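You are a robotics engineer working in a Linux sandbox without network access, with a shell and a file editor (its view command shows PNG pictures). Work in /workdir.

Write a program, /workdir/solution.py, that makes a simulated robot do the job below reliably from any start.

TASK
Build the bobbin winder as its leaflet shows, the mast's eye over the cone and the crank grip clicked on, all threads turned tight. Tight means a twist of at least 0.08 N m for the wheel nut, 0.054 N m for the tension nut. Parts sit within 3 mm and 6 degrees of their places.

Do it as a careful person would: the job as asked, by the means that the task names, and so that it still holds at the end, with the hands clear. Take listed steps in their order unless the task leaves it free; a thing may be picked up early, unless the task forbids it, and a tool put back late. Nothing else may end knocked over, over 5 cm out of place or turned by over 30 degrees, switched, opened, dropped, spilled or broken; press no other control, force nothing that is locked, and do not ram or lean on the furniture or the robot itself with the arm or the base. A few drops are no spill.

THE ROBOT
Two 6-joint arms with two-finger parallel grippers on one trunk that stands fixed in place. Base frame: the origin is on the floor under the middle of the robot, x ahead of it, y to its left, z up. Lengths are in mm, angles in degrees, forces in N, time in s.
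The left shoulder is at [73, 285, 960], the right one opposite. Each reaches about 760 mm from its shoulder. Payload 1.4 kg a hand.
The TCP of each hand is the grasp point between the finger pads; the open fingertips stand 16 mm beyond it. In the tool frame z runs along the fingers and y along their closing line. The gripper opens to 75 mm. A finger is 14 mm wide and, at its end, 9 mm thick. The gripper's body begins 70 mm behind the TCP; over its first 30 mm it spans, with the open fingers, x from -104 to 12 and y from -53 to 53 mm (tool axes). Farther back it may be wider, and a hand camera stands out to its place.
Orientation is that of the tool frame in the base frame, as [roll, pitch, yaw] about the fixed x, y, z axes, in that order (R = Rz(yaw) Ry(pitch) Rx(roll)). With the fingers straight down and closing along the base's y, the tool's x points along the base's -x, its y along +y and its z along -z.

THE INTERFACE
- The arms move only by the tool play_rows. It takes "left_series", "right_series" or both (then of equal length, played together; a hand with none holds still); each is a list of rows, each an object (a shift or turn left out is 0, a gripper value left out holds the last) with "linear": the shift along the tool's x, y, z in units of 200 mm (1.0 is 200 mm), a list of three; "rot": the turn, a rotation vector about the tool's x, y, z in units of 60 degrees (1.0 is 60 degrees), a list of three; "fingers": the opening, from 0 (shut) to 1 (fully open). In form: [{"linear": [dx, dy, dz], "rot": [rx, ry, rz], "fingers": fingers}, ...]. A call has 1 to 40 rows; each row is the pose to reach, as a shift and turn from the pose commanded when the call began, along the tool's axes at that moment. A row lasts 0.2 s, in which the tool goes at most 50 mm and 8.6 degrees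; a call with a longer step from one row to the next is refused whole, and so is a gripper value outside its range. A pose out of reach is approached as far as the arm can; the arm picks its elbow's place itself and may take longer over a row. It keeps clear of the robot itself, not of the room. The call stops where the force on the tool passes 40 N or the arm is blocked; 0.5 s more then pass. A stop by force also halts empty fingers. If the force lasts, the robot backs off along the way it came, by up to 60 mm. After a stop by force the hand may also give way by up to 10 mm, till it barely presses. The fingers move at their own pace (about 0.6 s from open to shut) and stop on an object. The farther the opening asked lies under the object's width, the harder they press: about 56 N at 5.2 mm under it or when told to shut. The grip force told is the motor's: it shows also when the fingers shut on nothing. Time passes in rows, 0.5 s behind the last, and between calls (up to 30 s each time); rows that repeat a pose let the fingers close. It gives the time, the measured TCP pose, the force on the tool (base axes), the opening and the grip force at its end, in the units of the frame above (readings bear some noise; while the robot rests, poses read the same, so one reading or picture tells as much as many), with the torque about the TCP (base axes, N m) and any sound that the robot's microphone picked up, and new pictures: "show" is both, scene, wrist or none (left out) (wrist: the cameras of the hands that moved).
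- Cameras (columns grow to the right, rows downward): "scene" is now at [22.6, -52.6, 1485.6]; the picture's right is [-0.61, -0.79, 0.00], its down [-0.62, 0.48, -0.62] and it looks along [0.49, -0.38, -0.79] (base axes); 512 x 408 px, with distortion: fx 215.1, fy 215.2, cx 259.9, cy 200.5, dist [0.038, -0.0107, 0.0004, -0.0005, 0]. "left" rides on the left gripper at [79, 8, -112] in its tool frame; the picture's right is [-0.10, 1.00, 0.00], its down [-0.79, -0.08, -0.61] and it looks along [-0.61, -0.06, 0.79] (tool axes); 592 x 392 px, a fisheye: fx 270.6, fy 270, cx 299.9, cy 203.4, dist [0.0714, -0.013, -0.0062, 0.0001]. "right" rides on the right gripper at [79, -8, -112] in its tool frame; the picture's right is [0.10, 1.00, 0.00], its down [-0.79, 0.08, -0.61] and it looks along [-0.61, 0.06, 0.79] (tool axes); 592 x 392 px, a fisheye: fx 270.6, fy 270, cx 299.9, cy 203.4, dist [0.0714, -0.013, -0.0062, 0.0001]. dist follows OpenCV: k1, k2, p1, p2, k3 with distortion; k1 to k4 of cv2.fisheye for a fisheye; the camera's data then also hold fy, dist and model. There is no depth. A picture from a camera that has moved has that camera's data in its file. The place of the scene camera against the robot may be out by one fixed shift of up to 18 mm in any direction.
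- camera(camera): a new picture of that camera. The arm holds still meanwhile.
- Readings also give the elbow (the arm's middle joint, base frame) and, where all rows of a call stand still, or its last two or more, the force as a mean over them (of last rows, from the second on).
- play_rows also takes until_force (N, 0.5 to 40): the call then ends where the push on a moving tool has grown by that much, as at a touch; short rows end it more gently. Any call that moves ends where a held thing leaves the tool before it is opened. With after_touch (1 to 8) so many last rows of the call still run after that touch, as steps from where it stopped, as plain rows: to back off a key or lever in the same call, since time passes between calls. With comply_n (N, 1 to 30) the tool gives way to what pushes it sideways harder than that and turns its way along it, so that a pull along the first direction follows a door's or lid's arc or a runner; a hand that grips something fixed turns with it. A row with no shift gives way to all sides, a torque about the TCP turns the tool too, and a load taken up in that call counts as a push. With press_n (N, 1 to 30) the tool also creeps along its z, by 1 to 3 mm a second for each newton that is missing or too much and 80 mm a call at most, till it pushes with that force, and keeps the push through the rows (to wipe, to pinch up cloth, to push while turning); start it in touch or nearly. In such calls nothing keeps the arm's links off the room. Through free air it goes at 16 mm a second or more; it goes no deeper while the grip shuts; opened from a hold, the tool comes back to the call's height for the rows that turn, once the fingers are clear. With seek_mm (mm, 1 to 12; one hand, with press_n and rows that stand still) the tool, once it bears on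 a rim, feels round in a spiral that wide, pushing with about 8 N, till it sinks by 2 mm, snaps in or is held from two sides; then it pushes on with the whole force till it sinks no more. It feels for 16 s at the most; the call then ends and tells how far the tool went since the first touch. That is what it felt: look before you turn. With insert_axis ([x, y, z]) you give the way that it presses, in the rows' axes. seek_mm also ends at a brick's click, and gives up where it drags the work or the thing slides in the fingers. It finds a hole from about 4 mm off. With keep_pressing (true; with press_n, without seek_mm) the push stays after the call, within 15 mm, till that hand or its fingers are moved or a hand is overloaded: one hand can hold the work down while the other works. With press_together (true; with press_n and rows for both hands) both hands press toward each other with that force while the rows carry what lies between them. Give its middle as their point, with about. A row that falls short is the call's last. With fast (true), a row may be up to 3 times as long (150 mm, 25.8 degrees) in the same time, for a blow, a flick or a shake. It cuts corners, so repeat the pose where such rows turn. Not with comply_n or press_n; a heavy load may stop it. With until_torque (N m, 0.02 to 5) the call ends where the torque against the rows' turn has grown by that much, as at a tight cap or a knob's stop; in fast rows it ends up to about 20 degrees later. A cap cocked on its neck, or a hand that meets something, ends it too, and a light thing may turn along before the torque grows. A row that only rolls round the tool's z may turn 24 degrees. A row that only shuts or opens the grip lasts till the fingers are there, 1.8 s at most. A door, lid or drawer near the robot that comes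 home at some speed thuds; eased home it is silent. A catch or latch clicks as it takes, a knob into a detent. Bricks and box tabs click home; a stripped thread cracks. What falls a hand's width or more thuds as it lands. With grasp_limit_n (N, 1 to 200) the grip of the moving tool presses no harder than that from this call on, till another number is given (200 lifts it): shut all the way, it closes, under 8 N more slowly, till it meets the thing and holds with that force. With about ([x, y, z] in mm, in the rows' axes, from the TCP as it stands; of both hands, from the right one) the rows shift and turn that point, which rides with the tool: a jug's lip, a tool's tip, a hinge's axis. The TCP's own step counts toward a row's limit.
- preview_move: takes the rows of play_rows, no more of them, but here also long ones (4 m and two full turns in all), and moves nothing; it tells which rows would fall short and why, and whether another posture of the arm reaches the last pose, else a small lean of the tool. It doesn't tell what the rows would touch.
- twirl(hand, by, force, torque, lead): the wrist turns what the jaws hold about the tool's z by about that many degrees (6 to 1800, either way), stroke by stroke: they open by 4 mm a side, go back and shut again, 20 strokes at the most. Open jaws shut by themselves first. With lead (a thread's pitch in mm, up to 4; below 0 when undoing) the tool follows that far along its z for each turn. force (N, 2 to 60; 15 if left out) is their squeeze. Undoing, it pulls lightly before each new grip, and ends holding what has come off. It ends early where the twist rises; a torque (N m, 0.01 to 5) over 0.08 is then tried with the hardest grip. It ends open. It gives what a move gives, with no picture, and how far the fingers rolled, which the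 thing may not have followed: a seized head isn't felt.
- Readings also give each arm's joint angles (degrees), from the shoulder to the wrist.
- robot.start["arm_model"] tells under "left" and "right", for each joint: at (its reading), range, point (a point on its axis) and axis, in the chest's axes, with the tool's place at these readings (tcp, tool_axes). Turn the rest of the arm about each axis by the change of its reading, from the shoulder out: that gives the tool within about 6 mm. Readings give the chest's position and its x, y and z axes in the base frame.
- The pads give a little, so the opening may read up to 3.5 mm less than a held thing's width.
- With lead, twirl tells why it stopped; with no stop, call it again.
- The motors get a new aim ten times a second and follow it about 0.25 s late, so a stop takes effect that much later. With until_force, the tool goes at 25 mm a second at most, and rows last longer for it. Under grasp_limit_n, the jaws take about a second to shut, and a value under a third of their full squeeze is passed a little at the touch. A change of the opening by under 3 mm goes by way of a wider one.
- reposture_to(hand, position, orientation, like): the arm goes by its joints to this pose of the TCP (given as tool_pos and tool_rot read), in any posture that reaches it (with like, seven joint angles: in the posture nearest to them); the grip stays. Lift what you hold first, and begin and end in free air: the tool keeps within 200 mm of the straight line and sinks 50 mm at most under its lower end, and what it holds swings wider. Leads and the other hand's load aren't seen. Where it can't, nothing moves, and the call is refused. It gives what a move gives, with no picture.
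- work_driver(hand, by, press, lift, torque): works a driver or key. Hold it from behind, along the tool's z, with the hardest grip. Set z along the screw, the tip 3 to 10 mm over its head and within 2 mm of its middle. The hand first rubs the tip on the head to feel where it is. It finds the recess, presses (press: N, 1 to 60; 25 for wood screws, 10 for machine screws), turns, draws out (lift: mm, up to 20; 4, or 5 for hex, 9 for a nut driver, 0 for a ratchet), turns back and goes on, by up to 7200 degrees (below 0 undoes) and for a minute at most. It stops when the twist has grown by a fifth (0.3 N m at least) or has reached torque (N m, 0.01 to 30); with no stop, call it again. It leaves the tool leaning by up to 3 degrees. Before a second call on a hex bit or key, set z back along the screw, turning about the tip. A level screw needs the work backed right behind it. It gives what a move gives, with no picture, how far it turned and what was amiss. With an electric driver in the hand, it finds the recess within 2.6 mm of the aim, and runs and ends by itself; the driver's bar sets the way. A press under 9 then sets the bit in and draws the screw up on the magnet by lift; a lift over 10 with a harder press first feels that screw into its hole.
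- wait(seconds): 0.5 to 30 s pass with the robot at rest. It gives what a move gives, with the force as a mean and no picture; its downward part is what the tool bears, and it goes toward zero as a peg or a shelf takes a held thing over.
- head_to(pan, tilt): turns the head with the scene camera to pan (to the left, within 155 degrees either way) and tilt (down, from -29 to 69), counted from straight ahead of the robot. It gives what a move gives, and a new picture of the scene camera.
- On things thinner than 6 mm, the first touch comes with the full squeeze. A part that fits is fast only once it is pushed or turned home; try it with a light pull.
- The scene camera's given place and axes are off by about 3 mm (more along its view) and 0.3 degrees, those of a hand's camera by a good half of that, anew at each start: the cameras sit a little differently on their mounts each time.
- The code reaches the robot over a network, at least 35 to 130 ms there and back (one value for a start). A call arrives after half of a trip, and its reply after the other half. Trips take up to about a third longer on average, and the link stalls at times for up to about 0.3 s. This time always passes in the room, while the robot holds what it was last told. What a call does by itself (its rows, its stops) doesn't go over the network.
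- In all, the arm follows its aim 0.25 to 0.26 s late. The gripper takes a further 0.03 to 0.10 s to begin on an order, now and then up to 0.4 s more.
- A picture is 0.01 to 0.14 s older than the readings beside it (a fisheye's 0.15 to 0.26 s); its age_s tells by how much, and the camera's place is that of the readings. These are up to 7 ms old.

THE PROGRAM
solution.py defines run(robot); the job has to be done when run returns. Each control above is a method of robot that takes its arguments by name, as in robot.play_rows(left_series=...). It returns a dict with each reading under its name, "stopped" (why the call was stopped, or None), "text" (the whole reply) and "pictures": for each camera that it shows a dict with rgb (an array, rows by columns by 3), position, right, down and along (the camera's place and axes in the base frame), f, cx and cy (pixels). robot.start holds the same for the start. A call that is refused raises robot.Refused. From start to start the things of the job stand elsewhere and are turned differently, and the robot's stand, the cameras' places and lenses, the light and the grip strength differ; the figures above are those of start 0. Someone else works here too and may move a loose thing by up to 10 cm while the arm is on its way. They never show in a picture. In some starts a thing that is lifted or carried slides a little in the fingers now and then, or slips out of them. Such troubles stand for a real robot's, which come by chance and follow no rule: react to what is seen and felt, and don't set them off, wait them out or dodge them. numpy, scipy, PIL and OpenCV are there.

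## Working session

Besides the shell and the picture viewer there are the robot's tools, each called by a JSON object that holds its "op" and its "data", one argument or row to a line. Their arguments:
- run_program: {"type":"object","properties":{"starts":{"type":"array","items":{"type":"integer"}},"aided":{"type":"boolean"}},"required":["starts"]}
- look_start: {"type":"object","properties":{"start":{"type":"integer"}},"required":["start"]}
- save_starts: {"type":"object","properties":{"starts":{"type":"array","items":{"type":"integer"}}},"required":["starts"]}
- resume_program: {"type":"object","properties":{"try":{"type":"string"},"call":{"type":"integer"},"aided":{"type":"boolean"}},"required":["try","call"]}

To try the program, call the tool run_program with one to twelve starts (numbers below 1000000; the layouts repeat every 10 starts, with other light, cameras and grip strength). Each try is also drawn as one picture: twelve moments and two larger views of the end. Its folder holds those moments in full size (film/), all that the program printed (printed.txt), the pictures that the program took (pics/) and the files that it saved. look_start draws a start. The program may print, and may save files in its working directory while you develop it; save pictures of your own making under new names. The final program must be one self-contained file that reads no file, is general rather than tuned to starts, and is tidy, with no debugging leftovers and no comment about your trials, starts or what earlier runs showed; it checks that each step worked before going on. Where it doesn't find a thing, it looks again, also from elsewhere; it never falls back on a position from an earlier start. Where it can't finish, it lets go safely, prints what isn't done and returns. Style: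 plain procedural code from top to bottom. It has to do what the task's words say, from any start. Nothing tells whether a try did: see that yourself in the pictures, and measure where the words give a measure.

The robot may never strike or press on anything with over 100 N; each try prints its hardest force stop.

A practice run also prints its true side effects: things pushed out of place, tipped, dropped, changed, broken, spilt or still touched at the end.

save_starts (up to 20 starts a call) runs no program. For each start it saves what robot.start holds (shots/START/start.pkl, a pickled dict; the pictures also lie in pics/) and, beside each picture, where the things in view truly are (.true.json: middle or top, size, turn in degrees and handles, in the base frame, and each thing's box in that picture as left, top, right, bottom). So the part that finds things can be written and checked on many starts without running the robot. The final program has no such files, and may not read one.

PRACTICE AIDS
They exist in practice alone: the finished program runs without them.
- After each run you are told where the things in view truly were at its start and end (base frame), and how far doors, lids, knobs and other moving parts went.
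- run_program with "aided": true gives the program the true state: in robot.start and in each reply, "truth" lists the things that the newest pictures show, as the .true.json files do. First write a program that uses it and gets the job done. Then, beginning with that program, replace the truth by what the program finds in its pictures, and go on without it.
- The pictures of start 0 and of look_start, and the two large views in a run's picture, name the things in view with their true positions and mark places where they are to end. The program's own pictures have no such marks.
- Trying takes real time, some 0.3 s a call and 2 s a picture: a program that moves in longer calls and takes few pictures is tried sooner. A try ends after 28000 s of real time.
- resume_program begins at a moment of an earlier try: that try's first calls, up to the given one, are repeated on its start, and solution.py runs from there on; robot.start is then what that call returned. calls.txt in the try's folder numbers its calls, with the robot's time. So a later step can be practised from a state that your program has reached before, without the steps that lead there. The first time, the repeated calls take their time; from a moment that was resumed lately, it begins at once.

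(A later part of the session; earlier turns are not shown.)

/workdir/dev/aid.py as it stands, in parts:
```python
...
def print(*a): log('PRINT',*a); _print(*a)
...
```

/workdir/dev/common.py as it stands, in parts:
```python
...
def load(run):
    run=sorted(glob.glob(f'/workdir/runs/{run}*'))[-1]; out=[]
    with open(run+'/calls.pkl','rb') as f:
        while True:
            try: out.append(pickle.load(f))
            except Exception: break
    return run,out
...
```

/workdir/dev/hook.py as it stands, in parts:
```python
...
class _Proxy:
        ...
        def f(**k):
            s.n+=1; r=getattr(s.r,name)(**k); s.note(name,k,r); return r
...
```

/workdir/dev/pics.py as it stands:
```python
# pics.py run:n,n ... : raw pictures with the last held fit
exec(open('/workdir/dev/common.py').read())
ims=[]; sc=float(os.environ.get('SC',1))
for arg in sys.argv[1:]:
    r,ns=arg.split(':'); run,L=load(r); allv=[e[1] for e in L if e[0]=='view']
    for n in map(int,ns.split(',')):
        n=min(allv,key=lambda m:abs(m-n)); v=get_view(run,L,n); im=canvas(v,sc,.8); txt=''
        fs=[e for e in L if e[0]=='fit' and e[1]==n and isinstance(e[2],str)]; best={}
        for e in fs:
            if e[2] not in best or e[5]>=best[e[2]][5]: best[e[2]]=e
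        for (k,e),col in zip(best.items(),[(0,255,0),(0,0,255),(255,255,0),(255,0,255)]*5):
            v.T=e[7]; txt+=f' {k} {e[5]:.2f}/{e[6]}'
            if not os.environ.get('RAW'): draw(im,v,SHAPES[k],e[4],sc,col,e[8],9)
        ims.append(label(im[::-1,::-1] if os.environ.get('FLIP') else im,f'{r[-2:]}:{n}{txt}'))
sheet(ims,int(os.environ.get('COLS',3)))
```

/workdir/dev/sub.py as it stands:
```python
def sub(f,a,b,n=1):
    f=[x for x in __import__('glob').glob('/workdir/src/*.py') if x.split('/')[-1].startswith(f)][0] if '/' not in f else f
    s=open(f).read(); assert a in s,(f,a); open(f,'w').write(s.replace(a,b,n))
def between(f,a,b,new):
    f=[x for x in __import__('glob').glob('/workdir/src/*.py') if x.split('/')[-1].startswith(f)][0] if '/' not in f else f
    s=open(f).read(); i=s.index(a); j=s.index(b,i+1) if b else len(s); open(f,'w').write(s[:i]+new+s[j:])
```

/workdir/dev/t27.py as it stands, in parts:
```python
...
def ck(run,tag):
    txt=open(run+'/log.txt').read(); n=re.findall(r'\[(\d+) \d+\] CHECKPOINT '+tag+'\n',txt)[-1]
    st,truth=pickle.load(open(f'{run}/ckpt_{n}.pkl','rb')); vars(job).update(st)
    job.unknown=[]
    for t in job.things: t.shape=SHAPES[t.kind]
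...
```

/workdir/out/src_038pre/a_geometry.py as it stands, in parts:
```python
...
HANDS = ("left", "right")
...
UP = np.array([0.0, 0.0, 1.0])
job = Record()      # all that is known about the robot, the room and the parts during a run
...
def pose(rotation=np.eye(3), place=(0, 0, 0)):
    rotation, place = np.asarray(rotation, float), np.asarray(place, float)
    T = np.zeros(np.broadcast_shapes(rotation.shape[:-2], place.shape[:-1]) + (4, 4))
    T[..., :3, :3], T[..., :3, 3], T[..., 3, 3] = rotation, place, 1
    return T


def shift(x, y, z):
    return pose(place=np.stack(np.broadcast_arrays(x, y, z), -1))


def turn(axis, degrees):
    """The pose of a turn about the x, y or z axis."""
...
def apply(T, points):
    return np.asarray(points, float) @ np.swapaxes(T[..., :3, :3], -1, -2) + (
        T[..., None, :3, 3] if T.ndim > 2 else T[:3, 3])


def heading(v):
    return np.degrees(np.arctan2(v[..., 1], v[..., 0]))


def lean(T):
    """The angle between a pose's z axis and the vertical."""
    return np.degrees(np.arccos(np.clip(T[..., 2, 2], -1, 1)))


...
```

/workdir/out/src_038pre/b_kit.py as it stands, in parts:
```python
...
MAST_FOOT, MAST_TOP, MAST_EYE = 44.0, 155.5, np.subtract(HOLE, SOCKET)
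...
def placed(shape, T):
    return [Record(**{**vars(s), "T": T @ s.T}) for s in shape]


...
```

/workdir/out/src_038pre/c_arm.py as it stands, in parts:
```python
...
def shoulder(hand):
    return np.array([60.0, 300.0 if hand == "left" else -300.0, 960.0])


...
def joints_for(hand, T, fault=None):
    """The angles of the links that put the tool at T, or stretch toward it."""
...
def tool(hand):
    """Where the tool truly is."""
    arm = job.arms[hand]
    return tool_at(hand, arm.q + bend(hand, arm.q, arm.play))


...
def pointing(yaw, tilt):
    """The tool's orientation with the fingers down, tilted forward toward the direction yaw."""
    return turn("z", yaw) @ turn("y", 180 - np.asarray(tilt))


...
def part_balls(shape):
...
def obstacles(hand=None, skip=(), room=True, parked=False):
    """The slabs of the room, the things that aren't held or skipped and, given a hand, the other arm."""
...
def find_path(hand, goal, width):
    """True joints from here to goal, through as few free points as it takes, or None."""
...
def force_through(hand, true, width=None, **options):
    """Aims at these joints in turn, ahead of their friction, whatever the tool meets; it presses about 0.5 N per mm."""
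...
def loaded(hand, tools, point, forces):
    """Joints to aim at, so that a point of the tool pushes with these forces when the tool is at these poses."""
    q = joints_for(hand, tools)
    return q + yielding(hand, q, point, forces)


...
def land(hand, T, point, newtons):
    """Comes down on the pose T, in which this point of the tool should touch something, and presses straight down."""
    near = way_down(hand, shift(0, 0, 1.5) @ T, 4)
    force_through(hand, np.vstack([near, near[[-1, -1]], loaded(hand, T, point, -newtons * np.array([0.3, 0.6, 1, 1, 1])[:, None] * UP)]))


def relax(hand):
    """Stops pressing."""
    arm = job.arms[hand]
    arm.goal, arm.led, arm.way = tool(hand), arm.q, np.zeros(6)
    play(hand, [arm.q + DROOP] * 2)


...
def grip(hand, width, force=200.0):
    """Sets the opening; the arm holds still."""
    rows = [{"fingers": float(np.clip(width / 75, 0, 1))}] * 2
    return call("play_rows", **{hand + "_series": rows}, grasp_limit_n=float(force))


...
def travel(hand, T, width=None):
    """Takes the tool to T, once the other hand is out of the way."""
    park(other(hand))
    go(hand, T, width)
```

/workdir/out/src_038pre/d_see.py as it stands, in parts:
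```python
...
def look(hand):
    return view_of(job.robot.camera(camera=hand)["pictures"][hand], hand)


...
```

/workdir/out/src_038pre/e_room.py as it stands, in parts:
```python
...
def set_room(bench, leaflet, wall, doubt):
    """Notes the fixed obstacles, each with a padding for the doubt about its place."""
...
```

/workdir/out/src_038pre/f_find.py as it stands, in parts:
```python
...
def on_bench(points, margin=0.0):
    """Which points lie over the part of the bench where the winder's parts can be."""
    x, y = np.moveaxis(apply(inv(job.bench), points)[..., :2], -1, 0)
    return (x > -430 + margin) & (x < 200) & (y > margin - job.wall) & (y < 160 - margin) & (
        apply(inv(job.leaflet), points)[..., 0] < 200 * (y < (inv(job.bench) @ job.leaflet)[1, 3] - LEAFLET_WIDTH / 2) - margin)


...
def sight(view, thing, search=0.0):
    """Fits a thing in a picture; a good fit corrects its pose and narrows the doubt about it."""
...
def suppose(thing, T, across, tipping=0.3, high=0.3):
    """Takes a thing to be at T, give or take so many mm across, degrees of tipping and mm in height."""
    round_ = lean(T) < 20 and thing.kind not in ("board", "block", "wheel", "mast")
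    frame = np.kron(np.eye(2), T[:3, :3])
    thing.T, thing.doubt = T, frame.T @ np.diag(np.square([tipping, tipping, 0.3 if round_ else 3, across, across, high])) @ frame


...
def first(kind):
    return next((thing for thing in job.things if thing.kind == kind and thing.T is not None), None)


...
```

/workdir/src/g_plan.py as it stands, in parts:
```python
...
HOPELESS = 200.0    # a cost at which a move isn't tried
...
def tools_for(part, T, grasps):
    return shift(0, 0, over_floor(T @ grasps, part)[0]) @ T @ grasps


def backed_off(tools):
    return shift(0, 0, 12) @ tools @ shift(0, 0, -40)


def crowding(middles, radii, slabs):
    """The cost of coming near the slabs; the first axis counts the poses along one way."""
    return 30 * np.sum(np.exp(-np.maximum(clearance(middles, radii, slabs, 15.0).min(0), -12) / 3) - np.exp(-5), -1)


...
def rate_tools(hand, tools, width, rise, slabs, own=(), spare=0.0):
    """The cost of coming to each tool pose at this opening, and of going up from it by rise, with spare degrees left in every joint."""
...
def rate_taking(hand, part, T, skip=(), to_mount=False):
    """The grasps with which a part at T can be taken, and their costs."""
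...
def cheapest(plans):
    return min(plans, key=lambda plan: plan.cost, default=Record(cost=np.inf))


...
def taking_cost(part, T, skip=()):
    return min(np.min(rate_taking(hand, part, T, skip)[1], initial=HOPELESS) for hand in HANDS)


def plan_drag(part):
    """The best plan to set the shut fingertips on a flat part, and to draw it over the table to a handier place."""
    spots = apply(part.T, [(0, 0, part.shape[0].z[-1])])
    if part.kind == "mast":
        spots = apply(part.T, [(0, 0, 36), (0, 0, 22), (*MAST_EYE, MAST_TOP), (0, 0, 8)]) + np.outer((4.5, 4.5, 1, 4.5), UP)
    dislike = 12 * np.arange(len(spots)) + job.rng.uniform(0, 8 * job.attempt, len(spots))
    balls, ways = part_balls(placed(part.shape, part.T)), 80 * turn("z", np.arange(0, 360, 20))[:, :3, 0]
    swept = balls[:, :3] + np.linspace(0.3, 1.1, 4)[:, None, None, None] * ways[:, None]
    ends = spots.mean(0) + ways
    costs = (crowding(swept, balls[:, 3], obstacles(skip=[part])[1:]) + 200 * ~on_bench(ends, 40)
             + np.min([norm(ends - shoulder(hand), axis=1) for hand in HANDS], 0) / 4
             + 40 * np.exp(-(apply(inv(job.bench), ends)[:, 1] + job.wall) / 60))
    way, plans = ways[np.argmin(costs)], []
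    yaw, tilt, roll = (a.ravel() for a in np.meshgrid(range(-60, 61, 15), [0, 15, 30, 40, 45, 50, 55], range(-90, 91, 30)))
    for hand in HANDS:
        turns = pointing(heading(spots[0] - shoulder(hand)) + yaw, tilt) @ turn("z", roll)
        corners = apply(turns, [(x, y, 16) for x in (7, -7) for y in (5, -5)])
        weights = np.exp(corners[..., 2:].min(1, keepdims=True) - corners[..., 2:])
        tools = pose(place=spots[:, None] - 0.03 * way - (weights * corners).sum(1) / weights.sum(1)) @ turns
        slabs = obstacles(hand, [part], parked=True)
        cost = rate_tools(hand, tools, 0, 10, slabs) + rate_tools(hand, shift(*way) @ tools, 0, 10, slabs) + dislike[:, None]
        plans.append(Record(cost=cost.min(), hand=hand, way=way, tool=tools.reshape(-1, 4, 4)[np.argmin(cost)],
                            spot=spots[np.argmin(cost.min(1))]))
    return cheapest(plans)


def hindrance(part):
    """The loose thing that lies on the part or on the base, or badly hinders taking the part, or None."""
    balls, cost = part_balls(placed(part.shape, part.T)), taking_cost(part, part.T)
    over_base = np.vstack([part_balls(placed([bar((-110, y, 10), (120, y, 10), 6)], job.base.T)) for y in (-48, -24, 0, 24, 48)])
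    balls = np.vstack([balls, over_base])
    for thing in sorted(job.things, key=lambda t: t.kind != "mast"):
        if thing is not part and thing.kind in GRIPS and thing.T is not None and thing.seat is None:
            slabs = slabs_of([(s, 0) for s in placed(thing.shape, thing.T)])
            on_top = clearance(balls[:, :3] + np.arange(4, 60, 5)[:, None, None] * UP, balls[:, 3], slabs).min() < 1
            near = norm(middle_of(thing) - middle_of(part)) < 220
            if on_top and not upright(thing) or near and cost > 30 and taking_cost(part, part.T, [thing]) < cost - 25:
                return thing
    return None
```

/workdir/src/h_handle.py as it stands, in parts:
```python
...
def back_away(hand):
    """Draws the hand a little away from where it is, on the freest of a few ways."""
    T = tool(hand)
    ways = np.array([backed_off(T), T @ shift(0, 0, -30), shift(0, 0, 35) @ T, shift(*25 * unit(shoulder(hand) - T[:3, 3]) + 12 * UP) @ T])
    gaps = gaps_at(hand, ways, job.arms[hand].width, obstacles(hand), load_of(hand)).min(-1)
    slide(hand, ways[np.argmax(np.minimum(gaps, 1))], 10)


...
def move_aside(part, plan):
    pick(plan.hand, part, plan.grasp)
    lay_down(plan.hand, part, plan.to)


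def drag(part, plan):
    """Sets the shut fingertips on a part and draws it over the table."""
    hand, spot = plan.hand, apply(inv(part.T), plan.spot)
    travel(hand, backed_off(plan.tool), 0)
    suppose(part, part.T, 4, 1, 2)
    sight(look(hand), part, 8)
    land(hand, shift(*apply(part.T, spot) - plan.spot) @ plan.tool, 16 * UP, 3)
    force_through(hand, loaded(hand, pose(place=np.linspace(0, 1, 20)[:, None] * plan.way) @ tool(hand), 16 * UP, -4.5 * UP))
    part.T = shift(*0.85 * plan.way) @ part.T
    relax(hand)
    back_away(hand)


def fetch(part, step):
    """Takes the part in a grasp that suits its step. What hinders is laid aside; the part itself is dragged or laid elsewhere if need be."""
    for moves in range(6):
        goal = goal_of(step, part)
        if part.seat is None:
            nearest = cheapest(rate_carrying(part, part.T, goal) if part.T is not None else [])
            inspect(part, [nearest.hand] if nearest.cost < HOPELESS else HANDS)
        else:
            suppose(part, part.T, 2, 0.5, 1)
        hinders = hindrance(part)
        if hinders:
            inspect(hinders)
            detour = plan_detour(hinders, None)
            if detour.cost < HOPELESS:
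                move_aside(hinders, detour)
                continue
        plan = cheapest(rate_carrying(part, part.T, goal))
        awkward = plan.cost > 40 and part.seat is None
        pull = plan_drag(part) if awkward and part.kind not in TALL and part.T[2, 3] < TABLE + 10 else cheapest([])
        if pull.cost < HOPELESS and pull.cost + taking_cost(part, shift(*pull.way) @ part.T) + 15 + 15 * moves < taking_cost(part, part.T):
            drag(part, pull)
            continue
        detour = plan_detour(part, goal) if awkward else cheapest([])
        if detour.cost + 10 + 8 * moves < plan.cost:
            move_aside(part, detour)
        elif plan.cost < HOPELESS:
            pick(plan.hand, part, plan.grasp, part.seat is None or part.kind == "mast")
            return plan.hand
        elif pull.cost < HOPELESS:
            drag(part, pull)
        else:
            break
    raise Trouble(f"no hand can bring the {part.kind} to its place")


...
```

```bash
cd /workdir; for r in 035_start155 036_start165 037_start175 038_start175; do echo == $r; grep -nE "STEP (tyre|bobbin)|DRAG|detour| pick tyre|PRINT|RESULT tyre|TEXT" runs/$r/log.txt | head -40; done; grep -l "DRAG" runs/03[3-8]*/log.txt | while read f; do echo $f; grep DRAG $f; done
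```

```text
== 035_start155
102:[235 508]   TEXT None ['heard: snap']
114:[252 531]   TEXT stopped in row 8 (left hand): the held thing left the tool; the commanded pose is now the measured one ['stopped in row 8 (left hand): the held thing left the tool; the commanded pose is now the measured one']
115:[252 531] PRINT Trying the spindle again: the left arm was stopped: stopped in row 8 (left hand): the held thing left the tool; the commanded pose is now the measured one
135:[302 617] STEP tyre 0
142:[313 636]  DRAG tyre right 1 [-80.   0.   0.] lean 55 from [702. -36. 740.] spot [-0.  0.  9.]
144:[325 667]  detour tyre 7
145:[325 667]  pick tyre right tilt 40 at [-5.  2. 19.]
152:[348 731]  pick tyre left tilt 20 at [ 1.  3. 19.]
189:[402 854] RESULT tyre True cpu 129
191:[402 854] STEP bobbin 0
392:[743 1603] PRINT Trying the seat again: the seat didn't go on
462:[836 1836] PRINT Trying the seat again: the seat didn't go on
550:[981 2154]  detour mast 130
== 036_start165
32:[124 265] PRINT Trying the washer again: dropped
71:[191 380] PRINT Trying the wheel again: dropped
97:[268 548] PRINT Trying the wheel again: the wheel was not found
107:[302 614] PRINT Trying the wheel again: the wheel isn't where it was
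124:[333 686] PRINT Trying the wheel again: the wheel isn't where it was
164:[405 832] PRINT Trying the crank grip again: dropped
176:[433 885]  detour crank grip 26
193:[476 978]   TEXT None ['heard: snap']
== 037_start175
72:[110 228] PRINT tion.py", line 2779, in g
== 038_start175
101:[236 534]   TEXT None ['heard: snap']
169:[325 754] STEP tyre 0
174:[341 786]  DRAG tyre right 2 [-80.   0.   0.] lean 55 from [701. -38. 740.] spot [ 0. -0.  9.]
176:[362 844]   TEXT None ['heard: thud']
178:[371 862]  pick tyre left tilt 20 at [-3.  2. 19.]
181:[382 888]   TEXT stopped in row 1 (left hand): the force on the tool passed its limit at 40 N (the readings are from after the stop); the commanded pose is now the measured one ['stops so far: 1, the hardest at 40 N', 'stopped in row 1 (left hand): the force on the tool passed its limit at 40 N (the readings are from after the stop); the commanded pose is now the measured one']
191:[405 929] RESULT tyre False cpu 114
192:[410 943] STEP tyre 1
193:[410 943]  pick tyre left tilt 20 at [-3.  1. 19.]
229:[463 1070] RESULT tyre True cpu 122
231:[463 1070] STEP bobbin 0
235:[471 1087] PRINT Trying the bobbin again: the bobbin isn't where it was
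236:[479 1102] STEP bobbin 1
240:[487 1118] PRINT Trying the bobbin again: the bobbin isn't where it was
241:[495 1133] STEP bobbin 2
244:[498 1139]  DRAG bobbin right 8 [-80.   0.   0.] lean 40 from [644. -92. 740.] spot [ 0.  0. 12.]
393:[818 1786]  detour mast 182
398:[829 1816] PRINT Trying the mast again: the fingers missed the mast
403:[844 1835]  DRAG mast left 98 [-61.  51.   0.] lean 40 from [747. -53. 744.] spot [-54. -39. 155.]
407:[869 1907]  detour mast 999
408:[869 1907] PRINT Trying the mast again: no hand can bring the mast to its place
413:[884 1942]  detour mast 999
414:[884 1942] PRINT Trying the mast again: no hand can bring the mast to its place
418:[899 1979]  detour mast 999
419:[899 1979]  DRAG mast left 162 [-61.  51.   0.] lean 40 from [749. -55. 744.] spot [-55. -39. 155.]
421:[924 2053]  detour mast 999
422:[924 2053] PRINT Trying the mast again: no hand can bring the mast to its place
425:[939 2090]  detour mast 999
426:[939 2090] PRINT Trying the mast again: no hand can bring the mast to its place
430:[954 2125]  detour mast 999
431:[954 2125] PRINT Trying the mast again: no hand can bring the mast to its place
434:[969 2162]  detour mast 999
435:[969 2162] PRINT Trying the mast again: no hand can bring the mast to its place
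439:[984 2198]  detour mast 999
440:[984 2198] PRINT Trying the mast again: no hand can bring the mast to its place
444:[1001 2240]  detour mast 999
445:[1001 2240]  DRAG mast left 110 [-14.  79.   0.] lean 50 from [751. -49. 748.] spot [-55. -39. 155.]
448:[1028 2306]  detour mast 999
449:[1028 2306] PRINT Trying the mast again: no hand can bring the mast to its place
452:[1043 2331]  detour mast 999
runs/033_start126/log.txt
[121 268]  DRAG seat right 1 [-80.   0.   0.] lean 55 from [703. -35. 740.]
[210 436]  DRAG mast right 8 [-80.   0.   0.] lean 55 from [ 639. -186.  745.]
[270 569]  DRAG mast right 39 [-80.   0.   0.] lean 55 from [ 641. -193.  749.]
[332 708]  DRAG mast right 57 [-80.   0.   0.] lean 55 from [ 644. -192.  749.]
runs/034_start136/log.txt
[148 299]  DRAG seat right 1 [-80.   0.   0.] lean 55 from [705. -33. 740.] spot [ 0.  0. 28.]
[809 1644]  DRAG mast left 72 [ 40. -69.   0.] lean 40 from [612. 143. 745.] spot [-2. -4.  8.]
[849 1729]  DRAG mast left 44 [ 40. -69.   0.] lean 45 from [380. 197. 747.] spot [ 3. -4. 36.]
runs/034_start146/log.txt
[121 241]  DRAG seat right 1 [-80.   0.   0.] lean 55 from [706. -33. 740.] spot [ 0.  0. 28.]
[205 397]  DRAG mast right 35 [-75.  27.   0.] lean 55 from [ 643. -185.  744.] spot [-54. -39. 155.]
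[221 430]  DRAG mast right 37 [-75.  27.   0.] lean 55 from [ 645. -183.  747.] spot [-54. -39. 155.]
[254 494]  DRAG mast right 29 [-80.   0.   0.] lean 55 from [ 647. -177.  743.] spot [ 2. -4. 36.]
[283 558]  DRAG mast right 35 [-75.  27.   0.] lean 55 from [ 648. -186.  745.] spot [-55. -39. 155.]
[301 600]  DRAG mast right 51 [-80.   0.   0.] lean 55 from [ 647. -185.  743.] spot [-54. -39. 155.]
[317 634]  DRAG mast right 7 [-80.   0.   0.] lean 55 from [ 645. -172.  746.] spot [ 2. -4. 36.]
runs/035_start155/log.txt
[313 636]  DRAG tyre right 1 [-80.   0.   0.] lean 55 from [702. -36. 740.] spot [-0.  0.  9.]
runs/035_start156/log.txt
[912 1929]  DRAG seat right 1 [-80.   0.   0.] lean 55 from [706. -32. 740.] spot [-0.  0. 28.]
[1023 2130]  DRAG mast right 29 [-75.  27.   0.] lean 55 from [ 646. -188.  742.] spot [-55. -39. 156.]
[1048 2177]  DRAG mast right 25 [-75.  27.   0.] lean 55 from [ 646. -178.  744.] spot [ 2. -4. 36.]
runs/037_start176/log.txt
[566 1225]  DRAG seat right 1 [-80.   0.   0.] lean 55 from [703. -34. 740.] spot [ 0.  0. 28.]
[669 1432]  DRAG mast right 29 [-75.  27.   0.] lean 55 from [ 642. -187.  746.] spot [-55. -39. 155.]
runs/037_start186/log.txt
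[562 1199]  DRAG seat right 2 [-75. -27.   0.] lean 55 from [705. -34. 740.] spot [ 0.  0. 28.]
[667 1411]  DRAG mast right 28 [-75.  27.   0.] lean 55 from [ 644. -189.  742.] spot [-55. -39. 156.]
runs/038_start175/log.txt
[341 786]  DRAG tyre right 2 [-80.   0.   0.] lean 55 from [701. -38. 740.] spot [ 0. -0.  9.]
[498 1139]  DRAG bobbin right 8 [-80.   0.   0.] lean 40 from [644. -92. 740.] spot [ 0.  0. 12.]
[844 1835]  DRAG mast left 98 [-61.  51.   0.] lean 40 from [747. -53. 744.] spot [-54. -39. 155.]
[899 1979]  DRAG mast left 162 [-61.  51.   0.] lean 40 from [749. -55. 744.] spot [-55. -39. 155.]
[1001 2240]  DRAG mast left 110 [-14.  79.   0.] lean 50 from [751. -49. 748.] spot [-55. -39. 155.]
runs/038_start194/log.txt
[981 2151]  DRAG mast left 31 [-61.  51.   0.] lean 15 from [590. 285. 747.] spot [-3.  3. 36.]
runs/038_start196/log.txt
[576 1222]  DRAG seat right 3 [-80.   0.   0.] lean 55 from [705. -32. 740.] spot [ 0. -0. 28.]
[700 1457]  DRAG mast right 34 [-80.   0.   0.] lean 55 from [ 645. -179.  744.] spot [-55. -39. 156.]
[762 1569]  DRAG mast right 16 [-75.  27.   0.] lean 55 from [ 641. -175.  745.] spot [ 2. -4. 36.]
```

```bash
cd /workdir; cat dev/common.py | head -40; cat dev/t14.py; cat dev/sub.py; cat src/e_room.py | sed -n 1,130p
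```

```text
import sys,glob,pickle,time,os
for f in sorted(glob.glob('/workdir/src/*.py')): exec(compile(open(f).read(),f,'exec'),globals())
np.set_printoptions(precision=2,suppress=True,linewidth=200)
def canvas(view,sc=2,g=.7):
    im=cv2.resize(view.rgb[...,::-1],None,fx=sc,fy=sc,interpolation=cv2.INTER_CUBIC); return (255*(im/255.)**g).astype(np.uint8)
def dots(im,uv,sc,col=(0,255,0),r=12):
    for p in np.reshape(uv,(-1,2)):
        if abs(p).max()<2000: cv2.circle(im,tuple(np.round(((p+.5)*sc-.5)*16).astype(int)),r,col,-1,cv2.LINE_AA,4)
def draw(im,view,shape,T,sc,col=(0,255,0),cover=(),r=12): dots(im,visible_edges(view,shape,T,cover)[1],sc,col,r)
def sheet(ims,cols,name='/workdir/out/a.png'):
    H=max(i.shape[0] for i in ims);W=max(i.shape[1] for i in ims)
    ims=[np.pad(i,((0,H-i.shape[0]),(0,W-i.shape[1]),(0,0))) for i in ims]
    while len(ims)%cols: ims.append(ims[0]*0)
    cv2.imwrite(name,np.vstack([np.hstack(ims[i:i+cols]) for i in range(0,len(ims),cols)]))
def label(im,t,at=(3,14),col=(0,255,255)):
    im=np.ascontiguousarray(im); cv2.putText(im,str(t),tuple(map(int,at)),0,.45,col,1,cv2.LINE_AA); return im
def load(run):
    run=sorted(glob.glob(f'/workdir/runs/{run}*'))[-1]; out=[]
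    with open(run+'/calls.pkl','rb') as f:
        while True:
            try: out.append(pickle.load(f))
            except Exception: break
    return run,out
def get_view(run,L,n,hand=None):
    v=[e for e in L if e[0]=='view' and e[1]==n and (hand is None or e[2]['hand']==hand)][-1]; d=v[2]; cam=d['hand'] or 'scene'
    ns=[e[1] for e in L if e[0]=='call' and cam in e[4]['pictures']]; fs=sorted(glob.glob(f'{run}/pics/*_{cam}.png'),key=lambda f:int(os.path.basename(f).split('_')[0]))
    pic=dict([e for e in L if e[0]=='call' and e[1]==n][0][4]['pictures'][cam]); pic['rgb']=cv2.imread(fs[ns.index(n)-len(ns)])[...,::-1].copy()
    job.arms={h:Record(fault=f if len(f)==14 else np.r_[f+np.r_[0,-1.7,1.5,-1.4,np.zeros(8)],0,0],mount=m,q=d.get('q'),play=d.get('play'),width=d.get('width'),holds=None) for h,(f,m) in v[3].items()}
    view=view_of(pic,d['hand']); view.n=n; return view
def reading(r,h): return pose(Rotation.from_euler('xyz',r[h+'_tool_rot'],degrees=True).as_matrix(),r[h+'_tool_pos'])
def crop(v,shape,T,p,half=13,size=220,raw=False,cover=(),more=()):
    c=pixels(v,apply(T,p)); d=norm(apply(T,p)-v.T[:3,3]); hp=half*270/d; sc=size/2/hp
    M=np.array([[sc,0,size/2-sc*c[0]],[0,sc,size/2-sc*c[1]]]); im=cv2.warpAffine(v.rgb[...,::-1],M,(size,size),flags=cv2.INTER_CUBIC).astype(float)
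    lo,hi=np.percentile(im,[1,98]); im=(255*np.clip((im-lo*.6)/(hi-lo*.6+1),0,1)**.8).astype(np.uint8)
    if not raw:
        for (sh,TT,cv),col in zip([(shape,T,cover)]+list(more),[(0,0,255),(0,255,0),(255,255,0),(255,0,255)]*9):
            for u in visible_edges(v,sh,TT,cv)[1]:
                if abs(M@np.r_[u,1]).max()<2000: cv2.circle(im,tuple(np.round((M@np.r_[u,1])*16).astype(int)),13,col,-1,cv2.LINE_AA,4)
    return im[::-1,::-1].copy()
def dimfit(make,P,free,items,spread,iters=4,prior=1.5):
exec(open('/workdir/dev/common.py').read())
run,L=load(sys.argv[1]); name=sys.argv[2]; last=None
for e in L:
    if e[0]=='call':
        for t in e[4].get('truth',[]):
            if t['name']==name:
                k=(tuple(np.round(t['centre'])),round(t['tilt']),round(t['yaw']))
                if last is None or norm(np.subtract(k[0],last[0]))>3.5 or abs(k[1]-last[1])>5: print(e[1],[float(x) for x in k[0]],k[1],k[2],t['size']); last=k
def sub(f,a,b,n=1):
    f=[x for x in __import__('glob').glob('/workdir/src/*.py') if x.split('/')[-1].startswith(f)][0] if '/' not in f else f
    s=open(f).read(); assert a in s,(f,a); open(f,'w').write(s.replace(a,b,n))
def between(f,a,b,new):
    f=[x for x in __import__('glob').glob('/workdir/src/*.py') if x.split('/')[-1].startswith(f)][0] if '/' not in f else f
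    s=open(f).read(); i=s.index(a); j=s.index(b,i+1) if b else len(s); open(f,'w').write(s[:i]+new+s[j:])

# ------------------------------------------------------------------ the room

LEAFLET_WIDTH, LEAFLET_LEAN = 416.0, 20.0
LEAFLET = [solid([(0.1, 0), (0.1, 312)], at=turn("y", LEAFLET_LEAN) @ shift(1.5, 0, 0), half=(1.5, LEAFLET_WIDTH / 2))]
TRUNK = [(box((-250, -400, 800), (165, 400, 855)), 8.0)] + [
    (solid([(55, -110), (55, 40)], at=shift(*shoulder(hand))), 8.0) for hand in HANDS]


def flat_map(view, frame, xs, ys):
    """The picture laid on a grid in the frame's xy plane, as log colours; NaN where it shows nothing."""
    x, y = np.meshgrid(xs, ys, indexing="ij")
    uv = pixels(view, apply(frame, np.stack([x, y, 0 * x], -1)))
    return np.where(shown(view, uv)[..., None], np.log(sample(view.rgb, uv).astype(np.float32) + 10), np.nan)


def band(grey, rows, columns):
    """For each cell, the mean over a rectangle that is given relative to it."""
    mean = cv2.blur(grey, (columns[1] - columns[0], rows[1] - rows[0]))
    return np.roll(mean, (-(rows[0] + rows[1]) // 2, -(columns[0] + columns[1]) // 2), (0, 1))


def best_place(view, centre, yaws, reach, rate, z=0.0):
    """The level pose round centre that rate likes best; rate gets a grey map with cells of 4 mm."""
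    grid, best = np.arange(-reach - 300, reach + 300, 4.0), (-np.inf, None)
    for yaw in yaws:
        frame = shift(centre[0], centre[1], TABLE) @ turn("z", yaw)
        grey = flat_map(view, frame @ shift(0, 0, z), grid, grid).mean(2)
        scores = rate(np.nan_to_num(grey, nan=np.nanmedian(grey)).astype(np.float32))[75:-75, 75:-75]
        i, j = np.unravel_index(np.argmax(scores), scores.shape)
        if scores[i, j] > best[0]:
            best = scores[i, j], frame @ shift(grid[i + 75], grid[j + 75], 0)
    return best


def rate_base(grey):
    """A dark, even plate of 260 x 100 mm with something lighter on all sides."""
    inside = np.maximum.reduce([band(grey, (a, a + 15), (-10, 10)) for a in (-30, -15, 0, 15)])
    sides = [band(grey, (a, a + 28), c) for a in (-28, 0) for c in ((-19, -15), (15, 19))]
    sides += [band(grey, r, (-10, 10)) for r in ((-39, -35), (35, 39))]
    steps = np.minimum(np.array(sides) - inside, 0.5)
    return steps.mean(0) + steps.min(0)


def rate_leaflet(grey):
    """The light foot of the leaflet, with the darker table before it."""
    steps = [band(grey, (0, 3), (c, c + 26)) - band(grey, (-3, 0), (c, c + 26)) for c in range(-52, 52, 26)]
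    return np.minimum(steps, 0.7).mean(0)


def rises(views, frame, xs, ys, axis):
    """Along one axis of a grid, how much lighter all pictures together get over four cells."""
    greys = [np.moveaxis(flat_map(view, frame, xs, ys).mean(2), axis, 0) for view in views]
    return np.pad(sum(np.clip(np.nan_to_num(grey[4:] - grey[:-4]), -0.4, 0.4).sum(1) for grey in greys), 2)


def settle_leaflet(views, leaflet):
    """Moves the leaflet to where its light foot and its two sides show."""
    xs, ys, half = np.arange(-40, 30, 1.0), np.arange(-340, 340, 2.0), int(LEAFLET_WIDTH / 4)
    frames = leaflet @ turn("z", np.arange(-3, 3.1, 0.5))
    foot = np.array([rises(views, frame, xs, np.arange(-180, 181, 5.0), 0) for frame in frames])
    i, j = np.unravel_index(np.argmax(foot), foot.shape)
    leaflet = frames[i] @ shift(xs[j], 0, 0)
    sides = rises(views, leaflet @ turn("y", LEAFLET_LEAN - 90), np.arange(10, 150, 4.0), ys, 1)
    return leaflet @ shift(0, ys[half:][np.argmax(sides[:-2 * half] - sides[2 * half:])], 0)


def find_tape(view):
    """The bench's frame: on the rightmost yellow tape, with x along it and away from the robot."""
    ys, found = np.arange(-700, 500, 3.0), []
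    for yaw in np.arange(-85, 85, 1.0):
        r, g, b = np.moveaxis(flat_map(view, turn("z", yaw) @ shift(0, 0, TABLE), np.arange(200, 900, 8.0), ys), 2, 0)
        yellow = np.nan_to_num(g - b - abs(r - g))
        ridge = np.clip(yellow - np.maximum(np.roll(yellow, 5, 1), np.roll(yellow, -5, 1)), -0.02, 0.25).mean(0)
        found += [(score, yaw, y) for score, y in zip(np.convolve(ridge, [0.25, 0.5, 0.25], "same"), ys) if score > 0.02]
    score, yaw, y = max(found, default=(0, 0, 0))
    score, yaw, y = max([f for f in found if f[0] > 0.6 * score and f[2] < y - 300] or [(score, yaw, y)])
    return score, turn("z", yaw) @ shift(0, y, TABLE)


def find_bench(view):
    """The poses of the bench (level with the leaflet's foot), the leaflet and the base, or None."""
    tape_score, bench = find_tape(view)
    yaw = heading(bench[:3, 0])
    leaflet_score, leaflet = max((best_place(view, apply(bench, (x, -250, 0)), yaw + np.arange(-7, 8), 100, rate_leaflet)
                                  for x in (550, 700, 850)), key=lambda found: found[0])
    leaflet = settle_leaflet([view], leaflet)
    bench = bench @ shift((inv(bench) @ leaflet)[0, 3], 0, 0)
    _, base = best_place(view, apply(bench, (-170, -220, 0)), range(0, 180, 5), 140, rate_base, 15)
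    base_score, base = best_place(view, base[:3, 3], heading(base[:3, 0]) + np.arange(-4, 5), 16, rate_base, 15)
    return (bench, leaflet, base) if tape_score > 0.04 and leaflet_score > 0.3 and base_score > 0.25 else None


def find_wall(views, bench):
    """How far right of the tape the table meets the side wall."""
    ys, steps = np.arange(-650, -550, 2.0), 0
    for view in views:
        grey = flat_map(view, bench, np.arange(-380, 120, 5.0), ys).mean(2)
        steps = steps + np.clip(np.nan_to_num(np.roll(grey, 3, 1) - np.roll(grey, -3, 1)), -0.3, 0.3).sum(0)
    return -ys[4:-4][np.argmax(np.convolve(steps, np.ones(5), "same")[4:-4])]


def set_room(bench, leaflet, wall, doubt):
    """Notes the fixed obstacles, each with a padding for the doubt about its place."""
    job.bench, job.leaflet, job.wall = bench, leaflet, wall
    other_leaflet = [solid([(0.1, 0), (0.1, 312)], at=turn("y", LEAFLET_LEAN) @ shift(1.5, 380, 0), half=(1.5, 300))]
    job.room = [(box((-400, -1200, 700), (1500, 1200, TABLE)), 0.0), *TRUNK,
                (placed([box((-1500, -wall - 200, -100), (900, -wall, 900))], bench)[0], doubt),
                (placed(LEAFLET, leaflet)[0], doubt - 5), (placed(other_leaflet, bench)[0], 22.0)]


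def sight_gaps(eyes, target, slabs):
    """How narrowly the line from each eye to the target passes the obstacles."""
    share = np.linspace(0.1, 0.88, 20)[:, None]
    return clearance(eyes[..., None, :] + share * (target - eyes[..., None, :]), np.zeros(20), slabs, 15.0).min(-1)


def viewpoints(hand, target, distances, parked=True, aside=60):
    """Free tool poses from which the hand's camera shows the target above the fingers."""
    distance, tilt, yaw = (a.ravel() for a in np.meshgrid(distances, range(-30, 50, 10), range(-aside, aside + 1, 15)))
    middle = apply(job.arms[hand].mount, unit(np.array([0, -0.38, 1])) * distance[:, None])
    tools = shift(*target) @ pointing(heading(target - shoulder(hand)) + yaw, tilt) @ pose(place=-middle)
    tools = tools[gaps_at(hand, tools, 75, obstacles(hand, parked=parked), load_of(hand)).min(-1) > 25]
    return tools[sight_gaps((tools @ mount(hand))[:, :3, 3], target, slabs_of(TRUNK)) > 0] if len(tools) else tools


def rate_views(hand, target, distance, before, skip, steepness):
    """Viewpoints and their costs: best from this distance, this steeply, and not as in the pictures before."""
    tools = viewpoints(hand, target, distance * np.array([1, 1.2, 1.5, 1.9]))
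    if not len(tools):
```

```bash
cd /workdir; cat > dev/t31.py <<'E'
__name__='x'; exec(open('/workdir/dev/t27.py').read())
for r in ('038_start175','035_start155'):
    run=f'/workdir/runs/{r}'; ck(run,'spindle'); job.attempt=0; set_room(job.bench,job.leaflet,job.wall,7.0)
    b=first('tyre'); print(b.T[:3,3].round(0))
    for hand in HANDS:
        g,c=rate_taking(hand,b,b.T)
        if len(c): T=tools_for(b,b.T,g[0]); print(hand,'take',c[:3],'lean',180-lean(T),joints_for(hand,T).round(0))
    p=plan_drag(b); print(p.hand,p.cost,p.way,joints_for(p.hand,p.tool).round(0),p.tool[:3,:3])
    spot=apply(b.T,(0,0,9))
    for rl in (0,30,-30,60,-60,90,-90):
      yaw,tilt,roll=(a.ravel() for a in np.meshgrid(range(-60,61,15),[0,15,30,40,45,50,55,60],[rl]))
      for hand in HANDS:
        turns=pointing(heading(spot-shoulder(hand))+yaw,tilt)@turn('z',roll); corners=apply(turns,[(x,y,16) for x in (7,-7) for y in (5,-5)]); w=np.exp(corners[...,2:].min(1,keepdims=True)-corners[...,2:])
        tools=pose(place=spot-(w*corners).sum(1)/w.sum(1))@turns; c=rate_tools(hand,tools,0,10,obstacles(hand,[b],parked=True))
        k=np.argmin(c); print(rl,hand,round(min(c[k],1e5)),yaw[k],tilt[k],roll[k],joints_for(hand,tools[k]).round(0))
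E
python dev/t31.py; sed -n 165,180p runs/038_start175/log.txt; RAW=1 SC=0.8 COLS=3 python dev/pics.py 038_start175:341,344,345,350,351,352,353
```

```text
[699. -37. 740.]
right take [26.84] lean 49.954596956588375 [23. 83. 33. 15. -5. -5.]
right 2.2269673391505065 [-80.   0.   0.] [27. 75. 55. -4. -3. 57.] [[ 0.06 -0.65  0.76]
 [-0.91  0.27  0.31]
 [-0.41 -0.71 -0.57]]
0 left 1723 0 60 0 [-28.  84.  35.   1.  -0.   0.]
0 right 11 0 50 0 [22. 81. 35. 14.  0. -0.]
30 left 1997 0 60 30 [-30.  84.  37.  -1.   2. -29.]
30 right 5 -15 55 30 [ 24.  75.  52.  -0. -13. -40.]
-30 left 224 15 60 -30 [-29.  83.  38.   0.  14.  39.]
-30 right 3 0 55 -30 [25. 75. 51. -1. -1. 28.]
60 left 74 0 60 60 [-32.  83.  43.  -5.   3. -58.]
60 right 2 -30 55 60 [ 26.  74.  56.   0. -26. -81.]
-60 left 3 15 60 -60 [-28.  80.  48.  -7.  13.  68.]
-60 right 1 -15 60 -60 [ 30.  78.  51.  -7. -19.  47.]
90 left 22 15 60 90 [-36.  92.  28.   3.  20. -78.]
90 right 3 -15 60 90 [ 22.  72.  71. -22. -13. -98.]
-90 left 2 15 55 -90 [-27.  80.  48.  -2.  12.  99.]
-90 right 1 -15 55 -90 [ 31.  79.  50.  -1. -19.  76.]
[700. -40. 740.]
right take [26.28] lean 49.94886081266358 [22. 82. 34. 15.  0. -0.]
right 1.426067870956175 [-80.   0.   0.] [26. 75. 55. -4. -3. 57.] [[ 0.06 -0.65  0.76]
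 [-0.91  0.28  0.31]
 [-0.41 -0.71 -0.57]]
0 left 1696 0 60 0 [-28.  86.  32.   3.  -0.   0.]
0 right 11 0 50 0 [22. 80. 35. 14.  0. -0.]
30 left 1969 0 60 30 [-30.  85.  34.   1.   2. -29.]
30 right 4 -15 55 30 [ 23.  74.  52.  -0. -13. -40.]
-30 left 227 15 60 -30 [-29.  85.  34.   2.  14.  39.]
-30 right 3 0 55 -30 [24. 75. 51. -1. -2. 28.]
60 left 48 0 60 60 [-32.  84.  40.  -4.   3. -58.]
60 right 2 -30 55 60 [ 25.  73.  56.   0. -26. -81.]
-60 left 3 15 60 -60 [-28.  81.  46.  -6.  13.  68.]
-60 right 1 0 55 -60 [26. 74. 56. -5. -3. 57.]
90 left 116 -15 50 90 [-29.  85.  35.  12. -11. -99.]
90 right 2 -15 60 90 [ 22.  72.  71. -22. -13. -98.]
-90 left 2 15 55 -90 [-28.  81.  46.  -1.  12.  99.]
-90 right 1 -15 55 -90 [ 30.  79.  50.  -1. -19.  76.]
[321 749]   lowered True
[325 754]  seated True 1 seen [-0.4 -0.1 -0.9] true [-0.  -0.7  0.5  0. ]
[325 754] RESULT spindle True cpu 96
[325 754] CHECKPOINT spindle
[325 754] STEP tyre 0
[331 768]   takeover moved [ 0.1  0.6 -0.6  0.5  0.1  0.1] 1.1
[333 770]  FIND AGAIN tyre
[334 771]   takeover moved [ 0.  -0.2  1.4 -0.6 -0.  -0. ] 1.3
[341 786]  find tyre True 2 [-2.8 -2.6 -0.5  0. ]
[341 786]  DRAG tyre right 2 [-80.   0.   0.] lean 55 from [701. -38. 740.] spot [ 0. -0.  9.]
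[358 831]  FIND AGAIN tyre
[362 844]   TEXT None ['heard: thud']
[371 862]  find tyre True 3 [ 401.6 -522.3 -730.5   90. ]
[371 862]  pick tyre left tilt 20 at [-3.  2. 19.]
[374 870]   see tyre pick 0.46 0.65 [3.2 0.1 1.1]
[378 879]   see tyre pick 0.46 0.72 [-0.2 -0.2  0.1]
```

```bash
cd /workdir; cp -r src out/src_039pre; cat > /tmp/e.py <<'E'
exec(open('dev/sub.py').read())
between('g','def plan_drag(part):','def hindrance(part):','''def plan_drag(part):
    """The best plan to set the fingertips on a flat part, and to draw it over the table to a handier place.

    They would wedge in the tyre's bore, so there they are kept a little apart, to be shut afterwards.
    """
    width, rolls = (6.0, [0]) if part.kind == "tyre" else (0.0, range(-90, 91, 30))
    spots = apply(part.T, [(0, 0, part.shape[0].z[-1])])
    if part.kind == "mast":
        spots = apply(part.T, [(0, 0, 36), (0, 0, 22), (*MAST_EYE, MAST_TOP), (0, 0, 8)]) + np.outer((4.5, 4.5, 1, 4.5), UP)
    dislike = 12 * np.arange(len(spots)) + job.rng.uniform(0, 8 * job.attempt, len(spots))
    balls, ways = part_balls(placed(part.shape, part.T)), 80 * turn("z", np.arange(0, 360, 20))[:, :3, 0]
    swept = balls[:, :3] + np.linspace(0.3, 1.1, 4)[:, None, None, None] * ways[:, None]
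    ends = spots.mean(0) + ways
    costs = (crowding(swept, balls[:, 3], obstacles(skip=[part])[1:]) + 200 * ~on_bench(ends, 40) + np.maximum(270 - ends[:, 0], 0)
             + np.min([norm(ends - shoulder(hand), axis=1) for hand in HANDS], 0) / 4
             + 40 * np.exp(-(apply(inv(job.bench), ends)[:, 1] + job.wall) / 60))
    way, plans = ways[np.argmin(costs)], []
    yaw, tilt, roll = (a.ravel() for a in np.meshgrid(range(-60, 61, 15), [-65, -60, -50, -30, 0, 15, 30, 40, 45, 50, 55], rolls))
    for hand in HANDS:
        turns = pointing(heading(spots[0] - shoulder(hand)) + yaw, tilt) @ turn("z", roll)
        corners = apply(turns, [(x, y, 16) for x in (7, -7) for y in (5, -5)])
        weights = np.exp(corners[..., 2:].min(1, keepdims=True) - corners[..., 2:])
        tools = pose(place=spots[:, None] - 0.03 * way - (weights * corners).sum(1) / weights.sum(1)) @ turns
        slabs = obstacles(hand, [part], parked=True)
        cost = rate_tools(hand, tools, width, 10, slabs) + rate_tools(hand, shift(*way) @ tools, width, 10, slabs) + dislike[:, None]
        plans.append(Record(cost=cost.min(), hand=hand, way=way, width=width, tool=tools.reshape(-1, 4, 4)[np.argmin(cost)],
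                            spot=spots[np.argmin(cost.min(1))]))
    return cheapest(plans)


''')
between('h','def drag(part, plan):','def fetch(part, step):','''def drag(part, plan):
    """Sets the fingertips on a part and draws it over the table."""
    hand, spot, sink = plan.hand, apply(inv(part.T), plan.spot), 0.7 * plan.width * UP
    travel(hand, backed_off(plan.tool), plan.width)
    suppose(part, part.T, 4, 1, 2)
    sight(look(hand), part, 8)
    land(hand, shift(*apply(part.T, spot) - plan.spot - sink) @ plan.tool, 16 * UP, 3)
    force_through(hand, loaded(hand, pose(place=np.linspace(0, 1, 20)[:, None] * plan.way) @ tool(hand), 16 * UP, -4.5 * UP))
    part.T = shift(*0.85 * plan.way) @ part.T
    relax(hand)
    grip(hand, 0)
    back_away(hand)


''')
sub('h','''            if detour.cost < HOPELESS:
                move_aside(hinders, detour)''','''            if detour.cost < (60 if part.kind == "rod" and job.attempt < 2 else HOPELESS):
                move_aside(hinders, detour)''')
sub('h','''        elif pull.cost < HOPELESS:
            drag(part, pull)''','''        elif pull.cost < HOPELESS + 25 * job.attempt:
            drag(part, pull)''')
E
python /tmp/e.py
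cat > dev/t32.py <<'E'
__name__='x'; exec(open('/workdir/dev/t27.py').read())
for r in ('038_start175','035_start155'):
    run=f'/workdir/runs/{r}'; ck(run,'spindle'); job.attempt=0; set_room(job.bench,job.leaflet,job.wall,7.0)
    b=first('tyre'); p=plan_drag(b); print(p.hand,p.cost,p.way,joints_for(p.hand,p.tool).round(0),180-lean(p.tool),taking_cost(b,shift(*p.way)@b.T),taking_cost(b,b.T))
run,L=load('038_start171'); ck(run,'tyre'); job.attempt=1; set_room(job.bench,job.leaflet,job.wall,6.0)
b=first('bobbin'); f=max([e for e in L if e[0]=='fit' and 383<=e[1]<=403 and isinstance(e[2],str) and e[2]=='bobbin'],key=lambda e:e[5]); b.T=f[4]; print(b.T[:3,3],f[5])
t=time.time(); p=plan_drag(b); print(time.time()-t,p.hand,p.cost,p.way,joints_for(p.hand,p.tool).round(0),180-lean(p.tool),taking_cost(b,shift(*p.way)@b.T),taking_cost(b,b.T))
print(find_path(p.hand,joints_for(p.hand,backed_off(p.tool)),0))
E
python dev/t32.py; sed -n 380,402p runs/038_start175/log.txt; sed -n 540,560p runs/035_start155/log.txt; grep -n "def on_bench" -A8 src/*.py
```

```text
right 16.319893856915535 [-80.   0.   0.] [22. 82. 32. 16.  0. -0.] 50.0 2.287660523661506 26.835136369522345
right 17.052257011924958 [-80.   0.   0.] [22. 82. 32. 16.  0. -0.] 50.0 2.2904094769684464 26.275110881875136
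[145.51 265.56 740.81] 0.8214287362177488
0.4067847728729248 left 707.8211432975104 [80.  0.  0.] [ -3.  51. 125.  54.  -9.   7.] 50.0 3.6823022002927486 200.0
[array([-19.54,  55.77,  58.69,  44.12, -10.92, -23.61]), array([-13.01,  37.71,  68.8 ,  50.98,  -8.78, -16.43]), array([ -1.63,  46.17, 119.01,  65.49,  -7.69,   5.93])]
[790 1741]   near [ 0.8  0.5 14.2] true [-0.5  0.1 13.5  0. ] slip [-1.2  0.8  0.3] sc 0.68 0.0
[792 1744]   touch [ -1.7  -1.5 -16.4] true [ -1.9   0.1 -16.5   0. ] slip [-1.1  0.8  0.3] sc 0.7 0.84
[794 1746]   touch [  1.9  -0.4 -35.2] true [  1.    1.5 -35.5   0. ] slip [-1.1  0.6  0.2] sc 0.69 0.84
[796 1748]   touch [ -0.5   0.9 -50.6] true [ -1.2   2.2 -50.5   0. ] slip [-1.1  0.6  0.3] sc 0.67 0.85
[798 1750]   touch [ -0.2  -0.5 -60.8] true [ -1.2   0.8 -61.5   0. ] slip [-1.1  0.7  0.3] sc 0.64 0.79
[800 1752]   touch [ -0.9   0.4 -66.6] true [ -1.9   1.5 -66.5   0. ] slip [-1.1  0.7  0.3] sc 0.63 0.78
[800 1752]   cone lowered True
[809 1768]  seated True 2 seen [-0.8  0.6  0. ] true [-1.2  0.8  0.5  0. ]
[809 1768] RESULT cone True cpu 170
[809 1768] CHECKPOINT cone
[809 1768] STEP mast 0
[809 1768]  turning [ 0. 37. 29. 37.]
[818 1786]  inspect mast True [-4.7  0.6  4.  92. ]
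[818 1786]  detour mast 182
[818 1786]  pick mast left tilt 43 at [-63. -49. 157.]
[819 1795]   takeover moved [-0.  -0.2  0.4 -0.5 -0.   0.1] 8.7
[821 1798]   see mast pick 0.54 0.73 [1.  2.4 0.9]
[825 1807]   see mast pick 0.45 0.87 [ 0.8 -0.5 -1.2]
[829 1816] PRINT Trying the mast again: the fingers missed the mast
[835 1824] STEP mast 1
[839 1830]   takeover moved [ 0.1 -0.3  0.5 -0.3 -0.  -0. ] 1.0
[842 1832]   takeover moved [-0.1 -0.1  0.4 -0.2 -0.  -0. ] 1.1
[844 1835]  inspect mast True [-4.  -1.8  3.2 92. ]
[964 2123]   touch [  0.1   0.1 -62.3] true [ -0.5   1.5 -62.5   1. ] slip [-0.5  0.2  0.2] sc 0.73 0.85
[966 2125]   touch [ -0.1   1.1 -66.4] true [ -1.2   2.2 -66.5   1. ] slip [-0.5  0.2  0.2] sc 0.74 0.85
[966 2125]   cone lowered True
[970 2130]  seated True 1 seen [0.1 0.7 0.3] true [0.2 0.8 0.5 0. ]
[970 2130] RESULT cone True cpu 187
[970 2130] CHECKPOINT cone
[970 2130] STEP mast 0
[970 2130]  turning [ 0. 37. 29. 37.]
[976 2148]   takeover moved [ 0.1 -0.4  0.6 -0.5 -0.   0. ] 0.9
[981 2154]  inspect mast True [-2.3 -0.8 -1.  92. ]
[981 2154]  detour mast 130
[981 2154]  pick mast left tilt 56 at [-64. -46. 156.]
[984 2167]   see mast pick 0.51 0.68 [-0.4  5.1  1.3]
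[988 2175]   see mast pick 0.58 0.69 [0.  0.  0.5]
[991 2178]  picked w 1.9 sc 0.59 slip [ 0. -0.  0.  0. -0.  0.] err [  0.2  -3.7  -3.4 127. ] SLID 9.95
[999 2195]  laid mast [ 436. -137.  746.] err [ -7.1  -3.  -14.3  92. ]
[1008 2211]  inspect mast True [-2.9  2.1 -8.3 92. ]
[1008 2211]  pick mast left tilt -24 at [ 1. -8. 82.]
[1011 2220]   see mast pick 0.47 0.92 [0.6 2.8 0.4]
[1014 2226]   see mast pick 0.49 0.85 [-0.2  0.4  1.1]
[1019 2234]  picked w 2.1 sc 0.68 slip [-0.2  0.1 -1.4 -1.3 -0.5  0.7] err [ 0.5 -0.2 -9.  92. ]
src/f_find.py:5:def on_bench(points, margin=0.0):
src/f_find.py-6-    """Which points lie over the part of the bench where the winder's parts can be."""
src/f_find.py-7-    x, y = np.moveaxis(apply(inv(job.bench), points)[..., :2], -1, 0)
src/f_find.py-8-    return (x > -430 + margin) & (x < 200) & (y > margin - job.wall) & (y < 160 - margin) & (
src/f_find.py-9-        apply(inv(job.leaflet), points)[..., 0] < 200 * (y < (inv(job.bench) @ job.leaflet)[1, 3] - LEAFLET_WIDTH / 2) - margin)
src/f_find.py-10-
src/f_find.py-11-
src/f_find.py-12-def tints(view):
src/f_find.py-13-    """For each pixel, how much lighter, redder and yellower than the table it is."""
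```

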